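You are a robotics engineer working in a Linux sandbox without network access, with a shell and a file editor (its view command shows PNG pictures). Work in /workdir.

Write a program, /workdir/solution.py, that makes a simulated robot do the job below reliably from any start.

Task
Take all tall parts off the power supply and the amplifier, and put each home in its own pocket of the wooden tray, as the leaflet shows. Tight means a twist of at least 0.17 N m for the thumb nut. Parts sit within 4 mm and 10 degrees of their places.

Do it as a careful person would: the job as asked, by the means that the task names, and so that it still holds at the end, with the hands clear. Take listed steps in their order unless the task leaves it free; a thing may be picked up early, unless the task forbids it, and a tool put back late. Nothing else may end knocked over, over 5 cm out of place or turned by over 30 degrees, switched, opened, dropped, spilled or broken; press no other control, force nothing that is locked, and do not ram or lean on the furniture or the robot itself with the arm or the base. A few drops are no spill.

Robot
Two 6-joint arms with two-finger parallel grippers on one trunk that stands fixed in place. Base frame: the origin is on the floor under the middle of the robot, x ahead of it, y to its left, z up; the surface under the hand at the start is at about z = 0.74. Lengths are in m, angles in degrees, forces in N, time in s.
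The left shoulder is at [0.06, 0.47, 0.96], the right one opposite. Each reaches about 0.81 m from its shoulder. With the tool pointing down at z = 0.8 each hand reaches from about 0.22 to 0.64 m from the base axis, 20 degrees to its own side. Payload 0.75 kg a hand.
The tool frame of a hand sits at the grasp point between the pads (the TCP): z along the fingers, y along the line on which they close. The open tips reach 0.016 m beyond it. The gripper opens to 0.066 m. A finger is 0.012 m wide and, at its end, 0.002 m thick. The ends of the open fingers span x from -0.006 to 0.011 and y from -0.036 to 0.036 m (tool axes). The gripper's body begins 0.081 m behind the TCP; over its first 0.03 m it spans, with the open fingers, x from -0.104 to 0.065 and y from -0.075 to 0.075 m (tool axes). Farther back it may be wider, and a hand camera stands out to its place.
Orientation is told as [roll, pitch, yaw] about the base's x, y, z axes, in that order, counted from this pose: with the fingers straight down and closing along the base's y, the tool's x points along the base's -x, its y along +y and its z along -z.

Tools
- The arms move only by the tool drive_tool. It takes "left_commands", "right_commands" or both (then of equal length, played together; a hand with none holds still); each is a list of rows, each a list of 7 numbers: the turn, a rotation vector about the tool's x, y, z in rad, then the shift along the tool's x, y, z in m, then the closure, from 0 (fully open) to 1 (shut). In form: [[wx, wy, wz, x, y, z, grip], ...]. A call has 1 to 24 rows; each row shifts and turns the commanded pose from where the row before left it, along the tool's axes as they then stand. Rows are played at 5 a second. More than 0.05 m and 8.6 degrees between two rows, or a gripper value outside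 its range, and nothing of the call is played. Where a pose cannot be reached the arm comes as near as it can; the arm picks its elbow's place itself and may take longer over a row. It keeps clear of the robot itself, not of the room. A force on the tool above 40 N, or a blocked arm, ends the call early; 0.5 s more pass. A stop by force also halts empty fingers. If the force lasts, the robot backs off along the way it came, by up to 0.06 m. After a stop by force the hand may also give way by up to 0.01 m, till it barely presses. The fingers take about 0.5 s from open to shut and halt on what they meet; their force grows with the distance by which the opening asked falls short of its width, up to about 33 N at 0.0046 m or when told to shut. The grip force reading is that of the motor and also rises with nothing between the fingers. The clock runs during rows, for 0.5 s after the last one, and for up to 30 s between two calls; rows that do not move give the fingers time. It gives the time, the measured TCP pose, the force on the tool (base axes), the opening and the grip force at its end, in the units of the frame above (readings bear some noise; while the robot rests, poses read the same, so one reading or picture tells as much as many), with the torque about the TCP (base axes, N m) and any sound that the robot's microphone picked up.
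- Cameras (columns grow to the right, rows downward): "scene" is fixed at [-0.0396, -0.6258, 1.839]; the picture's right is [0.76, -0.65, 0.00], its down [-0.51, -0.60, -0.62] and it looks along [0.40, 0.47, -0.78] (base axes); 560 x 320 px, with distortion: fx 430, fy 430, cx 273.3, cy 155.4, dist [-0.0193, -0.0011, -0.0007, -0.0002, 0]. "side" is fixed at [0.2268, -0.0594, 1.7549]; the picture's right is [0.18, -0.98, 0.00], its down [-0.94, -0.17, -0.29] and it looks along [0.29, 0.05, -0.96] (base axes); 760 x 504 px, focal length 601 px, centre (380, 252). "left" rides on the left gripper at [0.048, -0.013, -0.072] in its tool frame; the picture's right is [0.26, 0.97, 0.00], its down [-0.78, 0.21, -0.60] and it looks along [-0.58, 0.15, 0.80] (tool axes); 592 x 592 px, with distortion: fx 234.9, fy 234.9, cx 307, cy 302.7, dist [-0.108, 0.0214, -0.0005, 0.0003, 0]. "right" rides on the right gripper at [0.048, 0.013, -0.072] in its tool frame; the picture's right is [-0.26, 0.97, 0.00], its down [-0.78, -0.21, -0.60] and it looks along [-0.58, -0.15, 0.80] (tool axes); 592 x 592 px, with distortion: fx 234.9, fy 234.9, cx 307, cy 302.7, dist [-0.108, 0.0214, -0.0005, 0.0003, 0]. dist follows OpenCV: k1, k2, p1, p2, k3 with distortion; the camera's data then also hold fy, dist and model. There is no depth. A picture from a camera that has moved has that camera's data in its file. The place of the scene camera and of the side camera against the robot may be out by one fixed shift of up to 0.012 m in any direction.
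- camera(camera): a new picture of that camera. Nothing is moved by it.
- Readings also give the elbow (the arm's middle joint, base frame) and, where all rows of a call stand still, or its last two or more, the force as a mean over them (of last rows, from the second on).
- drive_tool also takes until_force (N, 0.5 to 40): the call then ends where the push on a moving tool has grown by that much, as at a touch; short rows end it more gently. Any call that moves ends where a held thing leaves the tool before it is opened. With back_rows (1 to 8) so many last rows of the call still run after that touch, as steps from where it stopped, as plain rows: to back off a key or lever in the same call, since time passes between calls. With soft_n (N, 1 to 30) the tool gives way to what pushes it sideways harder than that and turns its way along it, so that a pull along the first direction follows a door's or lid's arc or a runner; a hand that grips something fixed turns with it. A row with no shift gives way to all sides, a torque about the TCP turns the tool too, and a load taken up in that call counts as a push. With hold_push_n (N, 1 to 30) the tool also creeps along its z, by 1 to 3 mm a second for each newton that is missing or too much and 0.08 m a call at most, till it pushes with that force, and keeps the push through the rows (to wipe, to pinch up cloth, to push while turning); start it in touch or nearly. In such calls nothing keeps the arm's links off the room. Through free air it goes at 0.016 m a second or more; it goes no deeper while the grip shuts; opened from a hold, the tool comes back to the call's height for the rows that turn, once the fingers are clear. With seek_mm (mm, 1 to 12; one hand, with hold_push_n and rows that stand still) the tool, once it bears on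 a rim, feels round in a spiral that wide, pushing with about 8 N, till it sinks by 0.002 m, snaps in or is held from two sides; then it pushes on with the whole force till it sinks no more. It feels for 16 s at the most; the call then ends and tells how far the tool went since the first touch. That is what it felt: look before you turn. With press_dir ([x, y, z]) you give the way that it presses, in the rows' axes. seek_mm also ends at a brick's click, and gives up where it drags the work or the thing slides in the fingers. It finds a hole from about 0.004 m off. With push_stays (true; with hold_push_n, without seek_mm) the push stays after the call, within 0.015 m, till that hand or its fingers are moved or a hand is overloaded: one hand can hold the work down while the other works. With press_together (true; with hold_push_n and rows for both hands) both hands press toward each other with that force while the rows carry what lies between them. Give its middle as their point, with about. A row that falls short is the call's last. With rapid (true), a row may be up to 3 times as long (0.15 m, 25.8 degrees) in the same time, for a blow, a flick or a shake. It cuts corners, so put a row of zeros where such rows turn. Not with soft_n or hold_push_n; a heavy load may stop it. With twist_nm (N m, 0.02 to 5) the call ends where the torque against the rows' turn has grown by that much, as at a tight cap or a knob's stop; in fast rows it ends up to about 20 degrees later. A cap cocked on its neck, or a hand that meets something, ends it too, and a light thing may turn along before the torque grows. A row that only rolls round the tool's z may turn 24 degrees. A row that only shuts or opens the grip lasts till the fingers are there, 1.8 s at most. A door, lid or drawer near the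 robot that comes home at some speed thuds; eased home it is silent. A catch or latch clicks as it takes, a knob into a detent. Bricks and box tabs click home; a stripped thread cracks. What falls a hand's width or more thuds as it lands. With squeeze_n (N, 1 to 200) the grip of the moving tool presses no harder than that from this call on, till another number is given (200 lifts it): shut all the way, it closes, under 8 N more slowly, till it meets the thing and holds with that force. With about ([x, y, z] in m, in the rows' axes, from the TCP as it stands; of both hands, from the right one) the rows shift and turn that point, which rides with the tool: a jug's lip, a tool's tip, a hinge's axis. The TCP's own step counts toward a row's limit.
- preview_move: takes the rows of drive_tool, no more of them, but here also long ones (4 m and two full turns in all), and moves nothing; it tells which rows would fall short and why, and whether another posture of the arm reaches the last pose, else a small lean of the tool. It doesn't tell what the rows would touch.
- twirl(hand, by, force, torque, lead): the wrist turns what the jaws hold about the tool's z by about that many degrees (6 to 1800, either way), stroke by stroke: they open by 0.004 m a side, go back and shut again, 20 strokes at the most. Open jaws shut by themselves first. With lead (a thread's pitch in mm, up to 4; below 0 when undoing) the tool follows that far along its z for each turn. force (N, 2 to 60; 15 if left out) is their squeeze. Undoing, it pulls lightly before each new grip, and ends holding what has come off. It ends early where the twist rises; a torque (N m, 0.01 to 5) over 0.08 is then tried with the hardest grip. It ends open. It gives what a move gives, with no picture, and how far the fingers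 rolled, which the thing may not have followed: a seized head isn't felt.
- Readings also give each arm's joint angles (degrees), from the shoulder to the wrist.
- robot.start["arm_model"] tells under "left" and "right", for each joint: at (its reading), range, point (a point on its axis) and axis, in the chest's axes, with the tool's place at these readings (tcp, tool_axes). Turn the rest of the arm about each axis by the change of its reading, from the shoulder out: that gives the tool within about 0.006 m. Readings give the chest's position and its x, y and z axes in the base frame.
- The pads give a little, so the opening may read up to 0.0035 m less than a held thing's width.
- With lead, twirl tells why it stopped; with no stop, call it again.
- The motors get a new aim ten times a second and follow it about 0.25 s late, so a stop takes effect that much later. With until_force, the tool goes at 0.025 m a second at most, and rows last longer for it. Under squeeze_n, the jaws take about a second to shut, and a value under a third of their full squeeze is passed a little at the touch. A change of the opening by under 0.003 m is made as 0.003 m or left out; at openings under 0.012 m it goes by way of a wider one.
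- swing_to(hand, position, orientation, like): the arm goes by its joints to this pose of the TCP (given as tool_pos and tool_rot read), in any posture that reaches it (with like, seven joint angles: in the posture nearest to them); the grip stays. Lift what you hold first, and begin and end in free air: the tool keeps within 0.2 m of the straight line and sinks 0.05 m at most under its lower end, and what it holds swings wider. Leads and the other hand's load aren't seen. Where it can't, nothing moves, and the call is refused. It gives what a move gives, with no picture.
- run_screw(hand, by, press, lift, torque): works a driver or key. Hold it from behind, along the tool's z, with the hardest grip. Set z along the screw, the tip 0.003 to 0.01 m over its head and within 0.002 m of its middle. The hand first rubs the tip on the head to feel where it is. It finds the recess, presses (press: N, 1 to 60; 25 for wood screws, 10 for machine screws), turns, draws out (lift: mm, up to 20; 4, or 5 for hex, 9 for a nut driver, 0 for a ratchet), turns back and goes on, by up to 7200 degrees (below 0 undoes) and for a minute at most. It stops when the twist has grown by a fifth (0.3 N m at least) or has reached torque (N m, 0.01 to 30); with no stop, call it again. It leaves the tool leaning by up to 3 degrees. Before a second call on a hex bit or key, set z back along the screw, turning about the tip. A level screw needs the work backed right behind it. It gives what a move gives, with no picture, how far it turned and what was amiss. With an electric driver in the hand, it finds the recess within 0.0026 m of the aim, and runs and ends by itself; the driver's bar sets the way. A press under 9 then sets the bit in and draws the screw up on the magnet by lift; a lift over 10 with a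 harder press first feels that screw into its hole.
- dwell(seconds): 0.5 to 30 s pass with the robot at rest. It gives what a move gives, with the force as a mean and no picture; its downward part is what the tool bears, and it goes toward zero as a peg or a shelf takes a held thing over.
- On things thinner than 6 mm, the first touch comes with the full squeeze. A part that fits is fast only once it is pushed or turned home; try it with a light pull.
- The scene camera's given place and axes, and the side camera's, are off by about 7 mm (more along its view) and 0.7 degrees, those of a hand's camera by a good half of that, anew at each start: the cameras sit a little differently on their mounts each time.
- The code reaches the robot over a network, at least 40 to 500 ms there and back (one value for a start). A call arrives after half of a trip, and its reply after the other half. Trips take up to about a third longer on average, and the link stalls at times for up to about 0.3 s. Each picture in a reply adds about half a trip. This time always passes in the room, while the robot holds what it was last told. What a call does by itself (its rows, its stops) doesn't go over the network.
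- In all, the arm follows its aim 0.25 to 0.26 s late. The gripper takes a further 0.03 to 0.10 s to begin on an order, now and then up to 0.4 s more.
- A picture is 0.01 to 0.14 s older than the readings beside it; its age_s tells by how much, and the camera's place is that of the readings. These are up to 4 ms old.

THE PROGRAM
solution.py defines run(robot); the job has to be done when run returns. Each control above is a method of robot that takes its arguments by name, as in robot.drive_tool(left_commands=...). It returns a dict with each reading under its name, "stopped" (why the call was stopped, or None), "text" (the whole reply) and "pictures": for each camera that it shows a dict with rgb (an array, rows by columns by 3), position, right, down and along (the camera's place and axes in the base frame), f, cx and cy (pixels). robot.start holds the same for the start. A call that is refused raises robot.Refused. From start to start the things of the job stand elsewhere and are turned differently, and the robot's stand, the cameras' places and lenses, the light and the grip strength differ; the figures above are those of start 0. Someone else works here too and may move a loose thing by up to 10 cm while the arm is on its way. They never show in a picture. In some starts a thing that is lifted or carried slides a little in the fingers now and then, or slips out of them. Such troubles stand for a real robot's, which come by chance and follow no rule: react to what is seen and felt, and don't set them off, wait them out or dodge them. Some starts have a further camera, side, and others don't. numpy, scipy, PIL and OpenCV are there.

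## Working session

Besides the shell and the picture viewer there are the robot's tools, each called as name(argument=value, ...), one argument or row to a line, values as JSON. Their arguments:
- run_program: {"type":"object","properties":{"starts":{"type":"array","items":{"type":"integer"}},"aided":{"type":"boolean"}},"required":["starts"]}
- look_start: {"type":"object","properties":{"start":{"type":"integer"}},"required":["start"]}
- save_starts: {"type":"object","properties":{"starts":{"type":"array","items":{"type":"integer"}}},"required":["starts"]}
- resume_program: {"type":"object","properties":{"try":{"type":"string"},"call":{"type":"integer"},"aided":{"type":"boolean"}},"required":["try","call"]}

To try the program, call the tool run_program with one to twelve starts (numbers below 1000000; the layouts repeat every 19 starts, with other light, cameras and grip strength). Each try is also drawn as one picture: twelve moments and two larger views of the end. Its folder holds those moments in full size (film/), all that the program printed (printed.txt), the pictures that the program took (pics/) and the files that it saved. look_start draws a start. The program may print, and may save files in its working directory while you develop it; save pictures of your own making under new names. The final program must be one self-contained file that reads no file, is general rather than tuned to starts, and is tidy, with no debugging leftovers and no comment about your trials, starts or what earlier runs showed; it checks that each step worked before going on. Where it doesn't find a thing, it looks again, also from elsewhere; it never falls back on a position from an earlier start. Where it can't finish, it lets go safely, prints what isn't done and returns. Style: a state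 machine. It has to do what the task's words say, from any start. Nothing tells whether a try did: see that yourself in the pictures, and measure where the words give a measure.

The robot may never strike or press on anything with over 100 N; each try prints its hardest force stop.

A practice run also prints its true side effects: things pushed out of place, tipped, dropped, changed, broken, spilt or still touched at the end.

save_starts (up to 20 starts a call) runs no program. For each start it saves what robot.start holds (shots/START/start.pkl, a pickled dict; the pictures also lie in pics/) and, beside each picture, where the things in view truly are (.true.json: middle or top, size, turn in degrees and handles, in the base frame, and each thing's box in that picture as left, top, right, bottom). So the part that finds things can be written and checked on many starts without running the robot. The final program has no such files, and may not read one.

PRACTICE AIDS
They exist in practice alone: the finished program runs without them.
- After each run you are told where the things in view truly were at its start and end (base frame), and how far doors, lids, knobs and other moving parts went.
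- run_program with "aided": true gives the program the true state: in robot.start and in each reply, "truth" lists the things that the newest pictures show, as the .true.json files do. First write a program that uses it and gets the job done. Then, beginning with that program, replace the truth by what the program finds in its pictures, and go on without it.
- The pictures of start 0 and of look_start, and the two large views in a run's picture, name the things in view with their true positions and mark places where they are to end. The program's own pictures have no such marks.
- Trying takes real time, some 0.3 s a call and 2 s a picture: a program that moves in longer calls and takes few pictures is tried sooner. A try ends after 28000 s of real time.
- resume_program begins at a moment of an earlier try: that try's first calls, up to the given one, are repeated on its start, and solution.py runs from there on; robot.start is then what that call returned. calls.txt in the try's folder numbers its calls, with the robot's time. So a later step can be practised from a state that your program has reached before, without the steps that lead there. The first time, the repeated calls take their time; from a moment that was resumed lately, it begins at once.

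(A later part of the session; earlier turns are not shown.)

```bash
cd /workdir; cat src/g_work.py
```

```text
# ---------------------------------------------------------------- moving about and looking

def mirrored(hand, x, y, z, heading, lean):
    """A tool pose that is given for the left hand, or its mirror image for the right."""
    s = SIDE[hand]
    return pose(tool_rotation(s * heading * DEG, lean * DEG), (x, s * y, z))


def within_reach(arm, T, reach=0.597):
    """The pose drawn in toward the shoulder, if the arm can't stretch to it."""
    wrist = T[:3, 3] - T[:3, 2] * HAND_LENGTH - arm.shoulder[:3, 3]
    share = math.sqrt(reach ** 2 - wrist[2] ** 2) / math.hypot(wrist[0], wrist[1])
    return shifted(T, np.array([wrist[0], wrist[1], 0]) * min(0, share - 1))


PARKED = (0.29, 0.32, 1.14, -15, 28)
LOOKOUTS = {
    "tray": [(0.41, 0.06, 0.95, -5, 25), (0.45, 0.1, 0.97, -35, 20), (0.36, 0.0, 0.99, -15, 20)],
    "board": [(0.44, 0.34, 0.95, 0, 22), (0.48, 0.3, 0.97, 20, 15), (0.4, 0.42, 0.99, -20, 20)],
}
# Poses for calibrating, as offsets from a landmark's middle.
TRAY_VIEWS = [(-0.02, 0.15, 0.11, -75, 5), (0.0, 0.02, 0.1, -40, 38), (-0.07, 0.13, 0.1, 15, 12),
              (-0.09, 0.04, 0.11, -110, 10)]
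BOARD_VIEWS = [(0.05, 0.0, 0.13, 0, 5), (0.01, -0.05, 0.13, -80, 10), (0.0, 0.05, 0.13, 70, 10)]
SURE = 0.38
# How well a part has to show, against its usual clarity.
PLAINLY, FAIRLY, FAINTLY = 0.8, 0.55, 0.4


class Workplace:
    """The robot at its bench."""

    def __init__(self, robot):
        chest = np.array(robot.start["chest position"])
        self.calibration = Calibration({hand: (chest + robot.start["arm_model"][hand]["point"][1]).round(3)
                                        for hand in HANDS})
        self.arms = {hand: Arm(robot, hand, self.calibration) for hand in HANDS}
        self.bench = Bench(self.calibration)
        self.found, self.overview = set(), None

    # ------------------------------------------------------------ moving

    def go(self, arm, goal):
        """Goes up, across and down, no higher than it takes to clear everything."""
        if not arm.known:
            arm.regain_command()
        start, points = arm.tool, arm.points()
        relief = Relief(self.bench) if self.found == set(LANDMARKS) else None
        low = min(start[2, 3], goal[2, 3])
        for rise in np.arange(0, 0.2, 0.008):
            up, down = (within_reach(arm, raised(T, max(0, low + rise - T[2, 3]))) for T in (start, goal))
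            across = subdivided(arm.joints(up), arm.joints(down), 0.012, 3 * DEG)
            poses = np.array([up] + [self.calibration.tool(arm.hand, q) for q in across])
            if relief is None or relief.room(poses, points, 14).min() > 12 * MM:
                break
        path = arm.line(start, up, 0.015) + [arm.joints(up)] if gap_between(start, up)[0] > MM else []
        path += subdivided(arm.joints(up), arm.joints(down), 0.035, 7.5 * DEG)
        path += [arm.joints(down)] + arm.line(down, goal, 0.015) if gap_between(down, goal)[0] > MM else []
        arm.follow(path)

    def park(self, arm):
        if np.greater(gap_between(arm.tool, mirrored(arm.hand, *PARKED)), (0.02, 4 * DEG)).any():
            self.go(arm, mirrored(arm.hand, *PARKED))

    def travel(self, arm, goal):
        """Goes there once the other arm is out of the way."""
        self.park(self.arms[OTHER[arm.hand]])
        self.go(arm, goal)

    def above(self, arm, T, least, gap=None):
        """The pose raised by least or more, till the hand is clear of everything."""
        room = Relief(self.bench).room(T[None], arm.points(gap), 14)[0]
        return within_reach(arm, raised(T, max(least, 14 * MM - room)))

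    # ------------------------------------------------------------ landmarks

    def learn_fingers(self, arm, view):
        seen, spread = self.calibration.expect(arm.hand, view.q, "fingers")
        view.fingers = []
        fit = best_fit([(view, [])], finger_shape(view.gap), view.pose @ seen, spread)
        if fit.support > 0.55:
            self.calibration.learn(arm.hand, view.q, "fingers", inv(view.pose) @ fit.pose, fit.information)
        arm.place_view(view)

    def learn_landmark(self, arm, view, name):
        """True if the landmark is where it is expected, False if it isn't, None if it is out of sight."""
        bodies = self.bench.bodies() if self.found == set(LANDMARKS) else []
        if arm.hold:
            bodies += [(body, view.tool @ inv(arm.hold.grasp), 2 * MM) for body in arm.hold.kind.shape.bodies]
        seen, spread = self.calibration.expect(arm.hand, view.q, name)
        if len(view.visible(LANDMARKS[name], view.pose @ seen, bodies)) < 50:
            return None
        fit = best_fit([(view, bodies)], LANDMARKS[name], view.pose @ seen, spread)
        if fit.support < SURE or fit.count < 40:
            return False
        self.calibration.learn(arm.hand, view.q, name, inv(view.pose) @ fit.pose, fit.information)
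        arm.place_view(view)
        return True

    def look(self, arm):
        """Takes a picture and learns from the landmarks in it."""
        view = arm.picture()
        view.landmarks = {name: self.learn_landmark(arm, view, name)
                          for name in ("tray", BOARD_OF[arm.hand]) if name in self.found}
        return view

    def discover(self, view, name):
        """Searches a whole picture for a landmark."""
        if name == "tray":
            middle, size, yaws = (0.5, 0.0), (0.5, 0.5), np.r_[-132:-47:4, 48:133:4]
        else:
            middle, size, yaws = (0.5, 0.345 * SIDE[view.hand]), (0.45, 0.4), np.r_[-110:-69:4]
        _, guess = match_plan(view, name, middle, size, yaws * DEG)
        fit = best_fit([(view, [])], LANDMARKS[name], guess, spread_of([4, 4, 7], [2.2, 2.2, 1.2]), tries=8)
        return fit if fit.support > SURE and fit.count > 80 else None

    def find_landmark(self, arm, name):
        """Looks for a landmark from one lookout after another."""
        for lookout in LOOKOUTS["tray" if name == "tray" else "board"]:
            self.travel(arm, mirrored(arm.hand, *lookout))
            view = arm.picture()
            if not any(entry[0] == arm.hand for entry in self.calibration.history):
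                self.learn_fingers(arm, view)
            fit = self.discover(view, name)
            if fit:
                if name not in self.found or self.found == set(LANDMARKS):
                    self.calibration.set_landmark(name, fit.pose, 0.05, 6 * DEG)
                    self.found.add(name)
                self.calibration.learn(arm.hand, view.q, name, inv(view.pose) @ fit.pose, fit.information)
                return view
        raise Trouble(f"the {name} wasn't found")

    def calibrate(self, arm, name, offsets):
        """Finds a landmark and looks at it from all sides; gives the views."""
        views = [self.find_landmark(arm, name)]
        for offset in offsets:
            self.calibration.reconsider()
            middle = self.calibration.landmark(name)[:3, 3]
            self.travel(arm, within_reach(arm, shifted(mirrored(arm.hand, *offset), middle)))
            views.append(self.look(arm))
        self.calibration.reconsider()
        return views

    def sights(self, views, but=None):
        """The views as the calibration now places them, each with what may stand in its way."""
        for view in views:
            self.arms[view.hand].place_view(view)
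        bodies = self.bench.bodies(but) + [(TrayTop, self.calibration.landmark("tray"), 0.3 * MM)]
        return [(view, bodies) for view in views]

    def find_leaflet(self, views):
        """The leaflet's pose, or None; the first two views should show most of it."""
        guess, sights = flat_pose(0.69, 0.0, TABLE_Z, 0.0), self.sights(views)
        spread = spread_of([28, 65, 0], [0, 0, 8])[:, [0, 1, 5]]
        rough = [best_fit([sight], LEAFLET, guess, spread, tries=8).pose for sight in sights[:2]]
        fit = max((refine(sights, LEAFLET, T, spread, reaches=(9, 6, 4, 3, 2)) for T in rough),
                  key=lambda fit: fit.support)
        return fit.pose if fit.support > 0.3 else None

    # ------------------------------------------------------------ parts

    def fit_part(self, part, views, guess, shift, turn):
        """The part's best fit near a guess; shift and turn are spreads along and round the base's axes."""
        spread = spread_of(shift, turn, pose(guess[:3, :3].T, part.kind.middle))
        return best_fit(self.sights(views, part), part.kind.shape, guess, spread)

    def fit_held(self, arm, view, shift, turn):
        """The held part's best fit; shift and turn are spreads along and round the tool's axes."""
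        spread = spread_of(shift, turn, arm.hold.grasp @ pose(None, PINCH))
        return best_fit([(view, [])], arm.hold.kind.shape, view.tool @ inv(arm.hold.grasp), spread)

    def learn_grasp(self, arm, view):
        """Finds how the part sits in the fingers now; tells whether it was seen."""
        kind = arm.hold.kind
        fit = self.fit_held(arm, view, (1.5, 0.3, 2.5), (0.7, 4, 0.7))
        if not kind.shows(fit, PLAINLY):
            slid = self.fit_held(arm, view, (4, 1.5, 5), (5, 16, 7))
            fit = slid if slid.support > fit.support + 0.2 * kind.clarity else fit
        if kind.shows(fit, FAIRLY):
            arm.hold.grasp = inv(fit.pose) @ view.tool
        return kind.shows(fit, FAIRLY)

    def standing(self, part, views):
        """The part's pose if it is seen to stand about where it is thought to, else None."""
        expected, kind = self.bench.pose_of(part), part.kind
        level = self.fit_part(part, views, expected, (1.3, 1.3, 0.4), (0.5, 0.5, 2.5))
        free = self.fit_part(part, views, expected, 2.5, 5)
        if not kind.shows(level, FAIRLY) or free.support > level.support + 0.2 * kind.clarity:
            return None
        return right_way_round(self.sights(views, part), kind, level.pose)

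    def viewpoints(self, point, count):
        """An arm, and poses from which its camera sees a point from sides as far apart as may be."""
        turns = [tool_rotation(heading * DEG, lean * DEG) for heading in range(-180, 180, 20) for lean in (0, 12, 24, 40)]
        poses = np.array([pose(R, point - R @ (0.01, 0, distance)) for R in turns for distance in (0.1, 0.13, 0.18)])
        room = Relief(self.bench).room(poses, np.r_[both_fingers(FULL_GAP), BODY_POINTS], 14)
        free = (room > 20 * MM) & (poses[:, 2, 3] > TABLE_Z + 0.095)
        far = 8 * np.linalg.norm(poses[:, :3, 3] - point, axis=1)
        costs = {hand: np.where(free, posture_costs(self.calibration.shoulders[hand], poses) + far, np.inf)
                 for hand in HANDS}
        hand = min(HANDS, key=lambda hand: np.minimum(np.sort(costs[hand])[:40], 20).sum())
        bearings, cost, chosen = unit((poses @ camera_mount(hand))[:, :3, 3] - point), costs[hand], []
        while len(chosen) < count and np.isfinite(cost).any():
            chosen.append(poses[cost.argmin()])
            cost = cost + 5 * np.exp(-(np.linalg.norm(bearings - bearings[cost.argmin()], axis=1) / 0.45) ** 2)
        return self.arms[hand], chosen

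    def look_round(self, point):
        """Views of a point from several sides.  If they miss the tray, that is found anew."""
        arm, poses = self.viewpoints(point, 3)
        views = []
        for T in poses:
            self.travel(arm, T)
            if arm.closure > 0:
                arm.open(FULL_GAP)
            views.append(self.look(arm))
        tray_seen = [view.landmarks["tray"] for view in views]
        if tray_seen.count(False) > tray_seen.count(True):
            self.find_landmark(arm, "tray")
        return views

    def rests(self, part, T, relief, bare):
        """Whether a part can lie at this pose: on something, and in nothing."""
        cloud = apply(T, part.kind.cloud)
        inside = [body.distance(apply(inv(place), cloud)).min() for body, place, _ in self.bench.bodies(part)]
        return (min(inside) > -4 * MM and bare.room(T[None], part.kind.cloud, -3)[0] > -3 * MM
                and relief.room(T[None], part.kind.cloud, 3)[0] < 4 * MM)

    def hunt(self, part, views, middle, reach):
        """The best fit of a part that lies within reach of the middle in whatever way, or None."""
        kind, relief, bare = part.kind, Relief(self.bench, but=part), Relief(self.bench, bare=True)
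        pitch = np.clip(np.ptp(kind.corners, axis=0).min() / 8, 2 * MM, 4 * MM)
        step = np.clip(2 * pitch / kind.radius, 6 * DEG, 20 * DEG)
        marks = np.arange(-reach, reach + pitch / 2, pitch)
        strips = np.array_split(marks, math.ceil(len(marks) * pitch / 0.05))
        tiles = [middle + np.array(list(itertools.product(xs, ys, [0]))) for xs in strips for ys in strips]
        guesses = [self.bench.pose_of(part), *self.bench.seats(kind), *map(self.bench.home, self.bench.free_pockets(part))]
        guesses = [T for T in guesses if np.linalg.norm((apply(T, kind.middle) - middle)[:2]) < 1.5 * reach]
        for side, leaning in itertools.product(kind.sides(by_outline=True), (False, True)):
            groups = relief.resting_poses(kind, kind.attitudes(step, [side]), tiles, step, leaning)
            guesses += sweep(self.sights(views, part), kind, groups, pitch, 3)
        fits = [self.fit_part(part, views, T, 2.5, 5) for T in guesses]
        return max((fit for fit in fits if self.rests(part, fit.pose, relief, bare)), key=kind.evidence, default=None)

    def overlook(self):
        """Parks both hands and takes their pictures of the bench."""
        for arm in self.arms.values():
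            self.park(arm)
            if arm.closure > 0:
                arm.open(FULL_GAP)
        self.overview = Overview([arm.picture() for arm in self.arms.values()], self.bench.poses())

    def changes(self, part, points):
        """At a grid of points, what has changed since before the part last moved, other parts aside.
        If the part has never been seen: what stands out on the bare table."""
        now, before = self.overview, part.before or self.overview
        unmoved = [thing for thing, T in now.poses.items()
                   if part.before and thing in before.poses and gap_between(T, before.poses[thing])[0] < 4 * MM]
        bodies = [(body, T, 5 * MM) for thing, T in [*now.poses.items(), *before.poses.items()]
                  if thing is not part and thing not in unmoved for body in thing.kind.shape.bodies]
        bodies += [] if part.before else [(body, self.calibration.landmark(name), 5 * MM) for name, body in SLABS]
        bodies += [] if self.bench.leaflet is None else [(LEAFLET_BODY, self.bench.leaflet, 0.01)]
        over_table = Relief(self.bench, bare=True).under(points, 10 if part.before else -15) > TABLE_Z - MM
        total = np.zeros(over_table.shape)
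        for earlier, view in zip(before.views, now.views):
            (a, shown_then), (b, shown) = (ground_colours(v, bodies, points) for v, _ in self.sights([earlier, view]))
            shown = cv2.erode((shown & shown_then & over_table).astype(np.uint8), np.ones((5, 5))) > 0
            total += differences(a if part.before else surroundings(b, shown), b, shown)
        return total

    def clues(self, part):
        """Points where the part may have got to, the likeliest first; its former place counts for less."""
        pitch, kind = 1.5 * MM, part.kind
        xs, ys = np.arange(0, 0.56, pitch) - 0.02, np.arange(-0.62, 0.62, pitch)
        points = apply(self.bench.table(), np.stack(np.meshgrid(xs, ys, [0.016]), -1)[:, :, 0])
        strength = cv2.GaussianBlur(self.changes(part, points), (0, 0), min(0.5 * kind.radius, 0.014) / pitch)
        if part.before and part in part.before.poses:
            away = np.linalg.norm((points - apply(part.before.poses[part], kind.middle))[..., :2], axis=-1)
            strength *= np.clip(away / (kind.radius + 0.015) - 0.5, 0.2, 1)
        found = []
        while len(found) < 4 and strength.max() > 0.02:
            found.append(points[np.unravel_index(strength.argmax(), strength.shape)])
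            strength[np.linalg.norm(points - found[-1], axis=-1) < 0.02 + 1.3 * kind.radius] = 0
        return found

    def find(self, part):
        """Looks for a part wherever the bench has changed, then ever farther round its last place;
        gives its pose, or None."""
        kind, last = part.kind, apply(self.bench.pose_of(part), part.kind.middle)
        near = [(middle, 0.015 + 0.5 * kind.radius) for middle in self.clues(part) + [last]]
        found, relief = [], Relief(self.bench)
        for k, (middle, reach) in enumerate(near + [(last + way * 0.075, 0.05) for way in radials(6)]):
            if k == len(near) and found:
                break
            views = self.look_round(middle) if relief.under(middle, 30) > TABLE_Z - MM else []
            fit = self.hunt(part, views, middle, reach) if views else None
            if fit and kind.shows(fit, FAIRLY):
                found.append((kind.evidence(fit), right_way_round(self.sights(views, part), kind, fit.pose)))
            if fit and kind.shows(fit, PLAINLY):
                break
        return max(found, key=lambda entry: entry[0])[1] if found else None
```

```bash
cd /workdir; cat src/h_states.py; cat xdev.py xdrop.py
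```

```text
# ---------------------------------------------------------------- the job, as a state machine

State = enum.Enum("State", "SURVEY CHOOSE SEARCH REACH UNSCREW GRIP PULL CARRY SET_DOWN RELEASE LET_GO "
                           "INSPECT RECOVER FINISH DONE")

MOST_SURVEYS, MOST_INSPECTIONS, MOST_TRIES, MOST_TROUBLES = 4, 3, 20, 80
NUT_STROKE, NUT_PITCH, MOST_STROKES = 300 * DEG, 1 * MM, 16
# Where a part is aimed at its pocket, try after try.
NUDGES = np.array([(0, 0, 0), (0, 0, 0), (1, 1, 0), (-1, -1, 0), (1, -1, 0), (-1, 1, 0)]) * MM


def squared(grasp, planned):
    """The grasp once the fingers have centred the part and turned it square to their pads."""
    about = pose(None, PINCH)
    off = twist_of(inv(planned @ about) @ grasp @ about)
    return planned @ about @ step_of(off * (1, 0, 1, 0, 1, 0)) @ inv(about)


class Job(Workplace):
    """Each state is the method of its name, which gives the next state."""

    def __init__(self, robot):
        super().__init__(robot)
        self.failures = Trouble, robot.Refused, ValueError
        self.part = self.leg = self.arm = None
        self.surveys = self.inspections = self.troubles = self.misses = 0
        self.surveyed = self.just_seen = False

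    def run(self):
        state = State.SURVEY
        while state is not State.DONE:
            try:
                state = getattr(self, state.name.lower())()
            except self.failures as trouble:
                print(f"{state.name.lower()}: {trouble}")
                self.troubles += 1
                state = State.RECOVER if self.troubles < MOST_TROUBLES + 3 else State.DONE
        left = [part.kind.name for part in self.bench.parts if part.state != "home"]
        print("Not in the tray: " + ", ".join(left) if left else "All parts are in their pockets.")

    def survey(self):
        """Calibrates both arms and finds tray, boards, leaflet and cover.  The tray has to stay put meanwhile."""
        self.surveys += 1
        for arm in self.arms.values():
            self.park(arm)
        self.calibration.forget()
        self.found.clear()
        on_tray = []
        for hand, arm in self.arms.items():
            on_tray += self.calibrate(arm, "tray", TRAY_VIEWS)[1:]
            self.calibrate(arm, BOARD_OF[hand], BOARD_VIEWS)
        self.travel(self.arms["left"], mirrored("left", *LOOKOUTS["tray"][0]))
        on_tray.append(self.look(self.arms["left"]))
        if self.surveys < MOST_SURVEYS and any(view.landmarks["tray"] is False for view in on_tray):
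            raise Trouble("the tray isn't where it was")
        self.overlook()
        self.bench.leaflet = self.find_leaflet(self.overview.views + on_tray)
        for part in self.overview.poses:
            part.before = self.overview
        self.surveyed = True
        return State.CHOOSE

    def choose(self):
        """Looks for what is lost; then plans the next carry of the part under way, else by the leaflet's order."""
        self.arm, order = None, list(KINDS.values())
        self.overlook()
        parts = [part for part in self.bench.parts
                 if part.state != "home" and part.tries < MOST_TRIES and self.bench.is_free(part)]
        parts.sort(key=lambda part: (part.state != "lost", order.index(part.kind), part.state == "mounted"))
        for (_, state), group in itertools.groupby(parts, lambda part: (part.kind, part.state)):
            if state == "lost":
                self.part = next(group)
                return State.SEARCH
            leg, part = min(((Planner(self.bench, part).plan(), part) for part in group), key=lambda o: o[0].cost)
            if np.isfinite(leg.cost):
                self.just_seen &= part is self.part
                self.part, self.leg, self.arm, self.misses = part, leg, self.arms[leg.hand], 0
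                part.tries += 1
                return State.REACH
        return State.INSPECT

    def search(self):
        """Finds a part whose place isn't known."""
        part = self.part
        part.tries += 1
        T = self.find(part)
        if T is None:
            part.tries = MOST_TRIES
            raise Trouble(f"the {part.kind.name} wasn't found")
        self.just_seen = True
        self.note(part, T)
        if not part.before:
            part.before = Overview(self.overview.views, self.bench.poses())
        return State.CHOOSE

    def note(self, part, T):
        """Takes down where a part has been seen."""
        pocket = self.bench.pocket_at(part, T)
        if pocket:
            self.bench.put(part, self.bench.home(pocket), "home", pocket)
        else:
            level = part.kind.levelled(T)
            self.bench.put(part, level if gap_between(level, T)[1] < 4 * DEG else T,
                           "mounted" if self.bench.on_stud(part, T) else "loose")

    def taken_for(self):
        """The pose that the fingers take the part to have."""
        return self.bench.pose_of(self.part) @ self.leg.stance.offset

    def reach(self):
        """Brings the hand over the part and makes sure that the part is there."""
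        arm, part = self.arm, self.part
        self.travel(arm, self.above(arm, self.taken_for() @ self.leg.grasp, 0.035, FULL_GAP))
        if arm.closure > 0:
            arm.open(FULL_GAP)
        view, mounted = self.look(arm), part.state == "mounted"
        shift, turn = (0.7, 0.2) if mounted else (1.5, 2)
        fit = self.fit_part(part, [view], self.bench.pose_of(part), (shift, shift, 0.2), (0.2, 0.2, turn))
        trusted, self.just_seen = self.just_seen and part.tries > 3 or mounted and part.tries == 1, False
        if part.kind.shows(fit, FAIRLY):
            self.bench.put(part, fit.pose, part.state)
        elif not trusted:
            part.lose()
            return State.CHOOSE
        return State.UNSCREW if mounted and part.kind.name == "nut" else State.GRIP

    def come_over(self, grasp):
        """Narrows the fingers and brings their tips to just above the part."""
        arm, goal = self.arm, self.taken_for() @ grasp
        arm.open(self.leg.width + self.leg.stance.wider + 2 * PLAY + MM)
        top = apply(self.bench.pose_of(self.part), self.part.kind.corners)[:, 2].max()
        over = raised(goal, top - apply(goal, both_fingers(arm.gap))[:, 2].min() + 4 * MM)
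        arm.move(over)
        arm.settle(over, FINGER_TIP, 2 * MM, 3 * MM, 2)

    def close_on(self, grasp):
        """Lowers the open fingers round the part and shuts them."""
        arm, kind, goal = self.arm, self.part.kind, self.taken_for() @ grasp
        slack = np.clip(0.18 * np.ptp(apply(self.taken_for(), kind.corners)[:, 2]), 1.5 * MM, 3.5 * MM)
        arm.move(goal, 0.006)
        arm.settle(goal, FINGER_TIP, 1.5 * MM, 1.2 * MM, 2)
        for deeper in (0, 1, 1.5, 2):
            if arm.miss(goal, FINGER_TIP)[2] > slack:
                arm.move(raised(goal, -deeper * MM))
        if arm.miss(goal, FINGER_TIP)[2] > slack:
            raise Trouble(f"the fingers didn't get down round the {kind.name}")
        arm.shut()
        if not -4.5 * MM < arm.gap - self.leg.width < 2 * MM + self.leg.stance.wider:
            raise Trouble(f"the fingers didn't close on the {kind.name}")
        T, self.part.before = self.bench.pose_of(self.part), self.overview
        arm.hold = Hold(kind, squared(inv(kind.turned(T, self.taken_for()[:3, :3] @ T[:3, :3].T)) @ arm.tool, grasp),
                        arm.gap)

    def grip(self):
        self.come_over(self.leg.grasp)
        self.close_on(self.leg.grasp)
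        return State.PULL

    def unscrew(self):
        """Turns the nut stroke by stroke; near the stud's end it is tried with a light pull."""
        arm, part = self.arm, self.part

        def grasp_at(spin):
            turn = arm.joints(self.bench.pose_of(part) @ self.leg.grasp)[5] - spin
            return pose(rot_z(turn)) @ self.leg.grasp

        def arc(start):
            return [arm.joints(self.bench.pose_of(part) @ grasp_at(spin))
                    for spin in np.linspace(start, -start, 38)[1:]]

        half = NUT_STROKE / 2
        self.travel(arm, self.above(arm, self.bench.pose_of(part) @ grasp_at(half), 0.02))
        bias = {way: lag.copy() for way, lag in arm.bias.items()}
        self.come_over(grasp_at(half))
        try:
            for _ in range(MOST_STROKES):
                self.close_on(grasp_at(half))
                arm.follow(arc(half), free=False)
                part.place.local = raised(part.place.local, NUT_PITCH * NUT_STROKE / (2 * math.pi))
                if part.place.local[2, 3] > (STUD_TOP - 2) * MM and self.rises(arm.tool):
                    part.state = "held"
                    arm.move(self.above(arm, arm.tool, 0.01), 0.008, free=False)
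                    return State.CARRY
                arm.play([arm.neutral()])
                arm.open(self.leg.width + 2 * PLAY + 2 * MM)
                arm.follow(arc(-half), free=False)
        finally:
            # The long turns leave the command adrift, and the lag that was learnt meanwhile with it.
            arm.bias, arm.known = bias, False
        raise Trouble("the nut doesn't come off")

    def rises(self, start):
        """Whether the hand follows a light pull upward.  The arm gives a little even where the thing holds."""
        for height in (0.012, 0.018):
            self.arm.move(raised(start, height), 0.004, free=False)
            if self.arm.tool[2, 3] - start[2, 3] < height * 0.4:
                return False
        return self.arm.tool[2, 3] - start[2, 3] > 0.011

    def pull(self):
        """Draws the part straight off its seat, rocking it if it holds on."""
        arm, start = self.arm, self.arm.tool
        about = pose(None, PINCH)
        for height, rock in ((0.01, 0), (0.012, 3), (0.012, -3), (0.016, 5), (0.016, -5), (0.02, 7), (0.02, -7)):
            arm.move(raised(start @ about @ pose(rot_x(rock * DEG)) @ inv(about), height), 0.004, free=False)
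            if arm.tool[2, 3] - start[2, 3] > 0.6 * height:
                self.part.state = "held"
                arm.move(self.above(arm, start, 0.02), 0.008, free=False)
                return State.CARRY
        raise Trouble(f"the {self.part.kind.name} doesn't come off")

    def replan(self, home=True):
        """Plans the rest of the carry for the way the part is held now."""
        self.part.tries += 1
        self.leg = Planner(self.bench, self.part).plan(self.arm, self.leg.width, home)
        return State.CARRY if np.isfinite(self.leg.cost) and self.part.tries < MOST_TRIES else State.LET_GO

    def held_as_planned(self):
        return np.less(gap_between(self.arm.hold.grasp @ pose(None, PINCH), self.leg.grasp @ pose(None, PINCH)),
                       (4 * MM, 6 * DEG)).all()

    def carry(self):
        """Takes the part over its goal, and checks the goal and how the part sits in the fingers."""
        arm = self.arm
        if not self.held_as_planned():
            return self.replan()
        for looked_for_tray in (False, True):
            self.travel(arm, self.above(arm, self.bench.pose_at(self.leg.goal) @ arm.hold.grasp, 0.025))
            view = self.look(arm)
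            if view.landmarks["tray"] is not False or looked_for_tray:
                break
            tray = self.calibration.landmark("tray")
            self.find_landmark(arm, "tray")
            if np.greater(gap_between(tray, self.calibration.landmark("tray")), (4 * MM, 1.5 * DEG)).any():
                return self.replan()
        if not self.learn_grasp(arm, view) and abs(arm.gap - arm.hold.gap) > 3 * MM:
            return State.LET_GO
        return State.SET_DOWN if self.held_as_planned() else self.replan()

    def set_down(self):
        """Lowers the part till it bears; its height then tells whether it is in its pocket."""
        arm, grasp = self.arm, self.arm.hold.grasp
        depth = POCKET_DEPTH if self.leg.pocket else 0
        fall = fall_into_pocket(grasp) if self.leg.pocket else 0
        foot = inv(grasp)[:3, 3]
        goal = shifted(self.bench.pose_at(self.leg.goal) @ grasp, NUDGES[self.misses])
        over = raised(goal, depth + 3 * MM)
        arm.move(over, 0.008)
        arm.settle(over, foot, (0.8 if depth else 2.5) * MM, 2 * MM, 3)
        arm.move(raised(goal, fall - 3 * MM), 0.003, free=False)
        self.calibration.loosen("tray", 0.6 * MM, 0.2 * DEG)
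        height = arm.miss(goal, foot)[2]
        if height < fall - 2 * MM:
            arm.move(raised(goal, fall - 5.5 * MM), 0.003, free=False)
        if depth - fall < 2 * MM or height < (fall + depth) / 2:
            return State.RELEASE
        arm.move(raised(goal, 0.018), 0.006, free=False)
        self.misses = (self.misses + 1) % len(NUDGES)
        return State.CARRY if self.misses else self.replan(home=False)

    def release(self):
        """Lets go, rises and looks whether the part stands as it should."""
        arm, part = self.arm, self.part
        arm.play([arm.neutral()])
        goal = self.bench.pose_at(self.leg.goal)
        if not self.leg.pocket:
            goal = shifted(goal, ((arm.tool @ inv(arm.hold.grasp))[:3, 3] - goal[:3, 3]) * (1, 1, 0))
        self.bench.put(part, goal, "loose")
        arm.open(max(self.leg.width, arm.gap) + 2 * PLAY)
        arm.move(self.above(arm, arm.tool, 0.035, FULL_GAP), 0.008)
        arm.open(FULL_GAP)
        T = self.standing(part, [self.look(arm)])
        if T is None or self.leg.pocket and not self.bench.pocket_at(part, T):
            part.lose()
        else:
            self.note(part, T)
        return State.CHOOSE

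    def let_go(self):
        """Puts the part down on the nearest free place, however it hangs in the fingers."""
        arm, kind, relief = self.arm, self.part.kind, Relief(self.bench)
        middle = apply(arm.tool @ inv(arm.hold.grasp), kind.middle)
        spot, _ = min(relief.level_spots(), key=lambda entry: np.linalg.norm(entry[0] - middle)
                      + 10 * max(0, kind.radius + 0.015 - entry[1])
                      + 10 * max(0, np.linalg.norm((entry[0] - arm.shoulder[:3, 3])[:2]) - 0.58))
        T = within_reach(arm, shifted(arm.tool, (spot - middle) * (1, 1, 0)))
        T = raised(T, -relief.room(T[None], arm.points(), 2)[0])
        self.travel(arm, self.above(arm, T, 0.02))
        arm.move(T, 0.004, free=False)
        self.back_off()
        return State.CHOOSE if self.troubles < MOST_TROUBLES else State.FINISH

    def back_off(self):
        """Opens the fingers and lifts the hand; a part that they had is to be looked for."""
        arm, part = self.arm, self.part
        if part.state == "held":
            self.bench.put(part, arm.tool @ inv(arm.hold.grasp), "lost")
        elif part.state != "mounted":
            part.lose()
        arm.hold = None
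        if arm.gap > 3 * MM:
            arm.open(arm.gap + 2 * PLAY)
        arm.move(within_reach(arm, raised(arm.tool, max(0.02, TABLE_Z + 0.11 - arm.tool[2, 3]))), 0.008, free=False)

    def inspect(self):
        """Looks over the whole tray; what doesn't sit in its pocket gets further tries."""
        self.inspections += 1
        stretches = np.linspace(-0.165, 0.165, 4)
        for k, x in enumerate(stretches):
            views = self.look_round(apply(self.calibration.landmark("tray"), np.array([x, 0, 0])))
            for part in self.bench.parts:
                if part.state == "home" and views and np.abs(stretches - part.pocket[0] * MM).argmin() == k:
                    T = self.standing(part, views)
                    if T is None or not self.bench.pocket_at(part, T):
                        part.lose()
        left = [part for part in self.bench.parts if part.state != "home"]
        if not left or self.inspections == MOST_INSPECTIONS:
            return State.FINISH
        for part in left:
            part.tries = MOST_TRIES // 2
            if part.state == "loose":
                part.lose()
        return State.CHOOSE

    def recover(self):
        """Gets the hand clear after something went wrong."""
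        arm, giving_up = self.arm, self.troubles >= MOST_TROUBLES
        if not self.surveyed:
            return State.SURVEY if self.surveys < MOST_SURVEYS else State.FINISH
        if arm and self.part.state == "held" and arm.holding:
            arm.move(self.above(arm, arm.tool, 0.015), 0.008, free=False)
            return State.LET_GO if giving_up else self.replan()
        if arm:
            self.back_off()
        return State.FINISH if giving_up else State.CHOOSE

    def finish(self):
        for arm in self.arms.values():
            self.park(arm)
        return State.DONE


def run(robot):
    Job(robot).run()
# ---- development wrapper: logging, snapshots, resuming
import sys,pickle,time,os,traceback,copy,random
sys.path.insert(0,'/workdir')
from dev import Logged
U=np.array([1e3,1e3,1e3,1/DEG,1/DEG,1/DEG])
LOG=open('log.txt','w'); J=[None]; R=[None]
def log(*a): print(*a,file=LOG,flush=True)
def r1(x): return ' '.join('%.1f'%v for v in x)
DEPTH=[0]
def wrap(cls,name,after,quiet=False):
    f=getattr(cls,name)
    def g(self,*a,**k):
        t=time.process_time(); DEPTH[0]+=quiet
        try: r=f(self,*a,**k)
        finally: DEPTH[0]-=quiet
        after(self,r,time.process_time()-t,*a,**k); return r
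    setattr(cls,name,g)
def tags(views): return [v.call for v in views]
_pic=Arm.picture
def picture(self):
    v=_pic(self); v.call=R[0].n; return v
Arm.picture=picture
REC=open('rec.pkl','wb')
def rec(what,**k): pickle.dump((what,k),REC); REC.flush()
def vinfo(v): return dict(call=v.call,hand=v.hand,pose=v.pose,tool=v.tool,gap=v.gap)
TRUE={'transformer':'main transformer','choke':'little choke','wide coil':'wide ring coil','narrow coil':'narrow ring coil','long block':'long cooling block','short block':'short cooling block','cover':'shield cover','brace':'steel brace'}
def truth(kind,T):
    th=[t for t in R[0].truth if t['name']==TRUE.get(kind.name,kind.name)]
    if not th or T is None: return ''
    m=apply(T,kind.middle); t=min(th,key=lambda t:np.linalg.norm(m-t['centre']))
    return ' TRUE d %s tilt %s yaw %s'%(np.round((m-t['centre'])*1e3).astype(int).tolist(),t['tilt'],t['yaw'])
def where(kind,T): return '%s tilt %.0f yaw %.0f'%(np.round(apply(T,kind.middle),3).tolist(),tilt_of(T)/DEG,yaw_of(T)/DEG)
def a_fit_part(self,f,dt,part,views,guess,shift,turn):
    if DEPTH[0]: return
    d=f.pose@pose(None,part.kind.middle); g=guess@pose(None,part.kind.middle)
    log('    fit',part.kind.name,tags(views),'%.2f'%f.support,f.count,'|',r1((d[:3,3]-g[:3,3])*1e3),'|',r1(rotvec_of(d[:3,:3]@g[:3,:3].T)/DEG))
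    rec('fit',state=J[0].now,kind=part.kind.name,index=self.bench.parts.index(part),views=[vinfo(v) for v in views],guess=guess,fit=f.pose,support=f.support,count=f.count,free=np.ndim(shift)==0,bench=bench_state(self.bench),truth=R[0].truth)
wrap(Workplace,'fit_part',a_fit_part)
def a_fit_held(self,f,dt,arm,view,*a):
    P=pose(None,PINCH); t=twist_of(inv(P)@inv(view.tool)@f.pose@arm.hold.grasp@P)*U
    log('    held',view.call,'%.2f'%f.support,f.count,'|',r1(t[:3]),'|',r1(t[3:]),truth(arm.hold.kind,f.pose))
    rec('held',state=J[0].now,kind=arm.hold.kind.name,view=vinfo(view),grasp=arm.hold.grasp,fit=f.pose,support=f.support,count=f.count,truth=R[0].truth)
wrap(Workplace,'fit_held',a_fit_held)
def a_hunt(self,f,dt,part,views,middle,reach,*a):
    log('    hunt',part.kind.name,tags(views),'%.0fs'%dt,f and '%.2f %d '%(f.support,f.count)+where(part.kind,f.pose)+truth(part.kind,f.pose))
    rec('hunt',kind=part.kind.name,index=self.bench.parts.index(part),views=[vinfo(v) for v in views],middle=middle,reach=reach,fit=f and f.pose,support=f and f.support,bench=bench_state(self.bench),truth=R[0].truth)
wrap(Workplace,'hunt',a_hunt,True)
def a_clues(self,r,dt,part):
    log('    clues',part.kind.name,'%.0fs'%dt,[np.round(p[:2],3).tolist() for p in r])
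    ov=lambda o: o and dict(views=[vinfo(v) for v in o.views],poses={self.bench.parts.index(p):T for p,T in o.poses.items()})
    rec('clues',kind=part.kind.name,index=self.bench.parts.index(part),now=ov(self.overview),before=ov(part.before),found=r,bench=bench_state(self.bench),truth=R[0].truth,views=[],fit=None)
wrap(Workplace,'clues',a_clues)
def a_leaflet(self,r,dt,views): rec('leaflet',kind='cover',views=[vinfo(v) for v in views],fit=None,found=r,bench=bench_state(self.bench))
wrap(Workplace,'find_leaflet',a_leaflet)
def a_find(self,T,dt,part): log('  found',part.kind.name,T is not None and where(part.kind,T)+truth(part.kind,T))
wrap(Workplace,'find',a_find)
_best_fit=best_fit
def best_fit(sights,shape,guess,spread,*a,**k):
    f=_best_fit(sights,shape,guess,spread,*a,**k)
    for n,s in LANDMARKS.items():
        if s is shape: log('      mark',n[:4],getattr(sights[0][0],'call',''),'%.2f'%f.support,f.count,r1(twist_of(inv(guess)@f.pose)*U))
    return f
def a_miss(self,m,dt,goal,point): log('      miss',r1(m*1e3),'c',R[0].n)
wrap(Arm,'miss',a_miss)
def a_mark(self,v,dt,arm,name): T=self.calibration.landmark(name); J[0].surveyed and log('  !! refound',name,R[0].n,np.round(T[:2,3],4),round(yaw_of(T)/DEG,1))
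wrap(Workplace,'find_landmark',a_mark)
def bench_state(B): return dict(x=B.calibration.x.copy(),leaflet=B.leaflet,parts=[(p.kind.name,p.place.base,p.place.local,p.state,p.pocket,p.tries) for p in B.parts])
def snapshot(job):
    return dict(cal=copy.deepcopy({k:v for k,v in job.calibration.__dict__.items()}),bench=bench_state(job.bench),part=job.part and job.bench.parts.index(job.part),
      arms={h:copy.deepcopy({k:v for k,v in a.__dict__.items() if k not in('robot','calibration','hold')}) for h,a in job.arms.items()})
def restore(job,d):
    job.calibration.__dict__.update(d['cal'])
    for h,a in d['arms'].items(): job.arms[h].__dict__.update(a)
    job.bench.leaflet=d['bench']['leaflet']; job.bench.parts=[Part(KINDS[n],Place(b,l),*r) for n,b,l,*r in d['bench']['parts']]
    job.part=None if d['part'] is None else job.bench.parts[d['part']]; job.found=set(LANDMARKS); job.surveyed=True
def leg_text(self):
    L=self.leg; G=self.bench.pose_at(L.goal); k=self.part.kind
    return '%s %s %s lean %d cost %.1f %s %s'%(k.name,self.part.state,L.hand,round(math.atan2(-L.grasp[2,0],-L.grasp[2,2])/DEG),L.cost,'stance %.1f'%L.stance.cost if L.stance.cost else '','home' if L.pocket else where(k,G))
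def a_replan(self,r,dt,*a,**k): log('  =>> %.0fs'%dt,leg_text(self))
wrap(Job,'replan',a_replan)
def state_wrapper(name):
    f=getattr(Job,name)
    def g(self):
        self.now=name; t=time.process_time()
        log(name.upper() if name in('choose','inspect','let_go') else '  '+name,R[0].n,'t %.0f'%R[0].t)
        try: r=f(self)
        except Trouble as e: log('  !!',name,self.part and self.part.kind.name,R[0].n,e); raise
        except Exception as e: log('  !! EXC',name,traceback.format_exc()); raise
        if name=='choose' and r is State.REACH: log('  => %.0fs'%(time.process_time()-t),leg_text(self))
        if name=='set_down' and r is not State.RELEASE: log('  !! missed',self.part.kind.name,R[0].n)
        if name in('reach','release') and self.part.state=='lost': log('  !! doubted at',name,self.part.kind.name,R[0].n)
        if name=='inspect': log('  left:',[(p.kind.name,p.state) for p in self.bench.parts if p.state!='home'])
        if name=='survey':
            for n in LANDMARKS: T=self.calibration.landmark(n); log('  ',n,np.round(T[:3,3],4),round(yaw_of(T)/DEG,2))
            T=self.bench.leaflet; log('   leaflet',T is not None and (np.round(T[:3,3],3),round(yaw_of(T)/DEG,1)))
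        return r
    setattr(Job,name,g)
for s in State:
    if s is not State.DONE: state_wrapper(s.name.lower())
RESUME=None
def run(robot):
    t0=time.time(); robot=R[0]=Logged(robot,log)
    if RESUME:
        d=pickle.load(open('/workdir/runs/%s/snap/%d.pkl'%RESUME,'rb')); robot.n=RESUME[1]
        robot.start=dict(pickle.load(open('/workdir/runs/%s/log.pkl'%RESUME[0],'rb'))[2]); pickle.dump(('start',{},robot.start,''),open('log.pkl','wb')); robot._f=open('log.pkl','ab')
    job=J[0]=Job(robot)
    if RESUME:
        restore(job,d); job.survey=lambda: State.CHOOSE
    try: job.run()
    finally: log('real %.0f cpu %.0f sim %.0f'%(time.time()-t0,time.process_time(),R[0].t))
_hunt=Workplace.hunt
def hunt(self,*a,**k):
    if time.process_time()>2000: log('  !! CPU CAP'); raise KeyError('cpu cap')
    return _hunt(self,*a,**k)
Workplace.hunt=hunt
# dev only: lets each part fall once on its way, to practise finding it
_follow=Arm.follow; DROPPED=set()
def follow(self,path,free=True):
    job=J[0]
    if self.hold and job.now=='carry' and len(path)>3 and id(job.part) not in DROPPED:
        DROPPED.add(id(job.part)); k=random.randint(2,len(path))
        R[0].open_last=(4,max(0.,1-(self.gap+0.012)/FULL_GAP)); log('  !! DROP',job.part.kind.name,R[0].n)
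        hold,self.hold=self.hold,None
        try: _follow(self,path[:k],False)
        finally: self.hold=hold
        self.play([self.command]*3)
    _follow(self,path,free)
Arm.follow=follow
```

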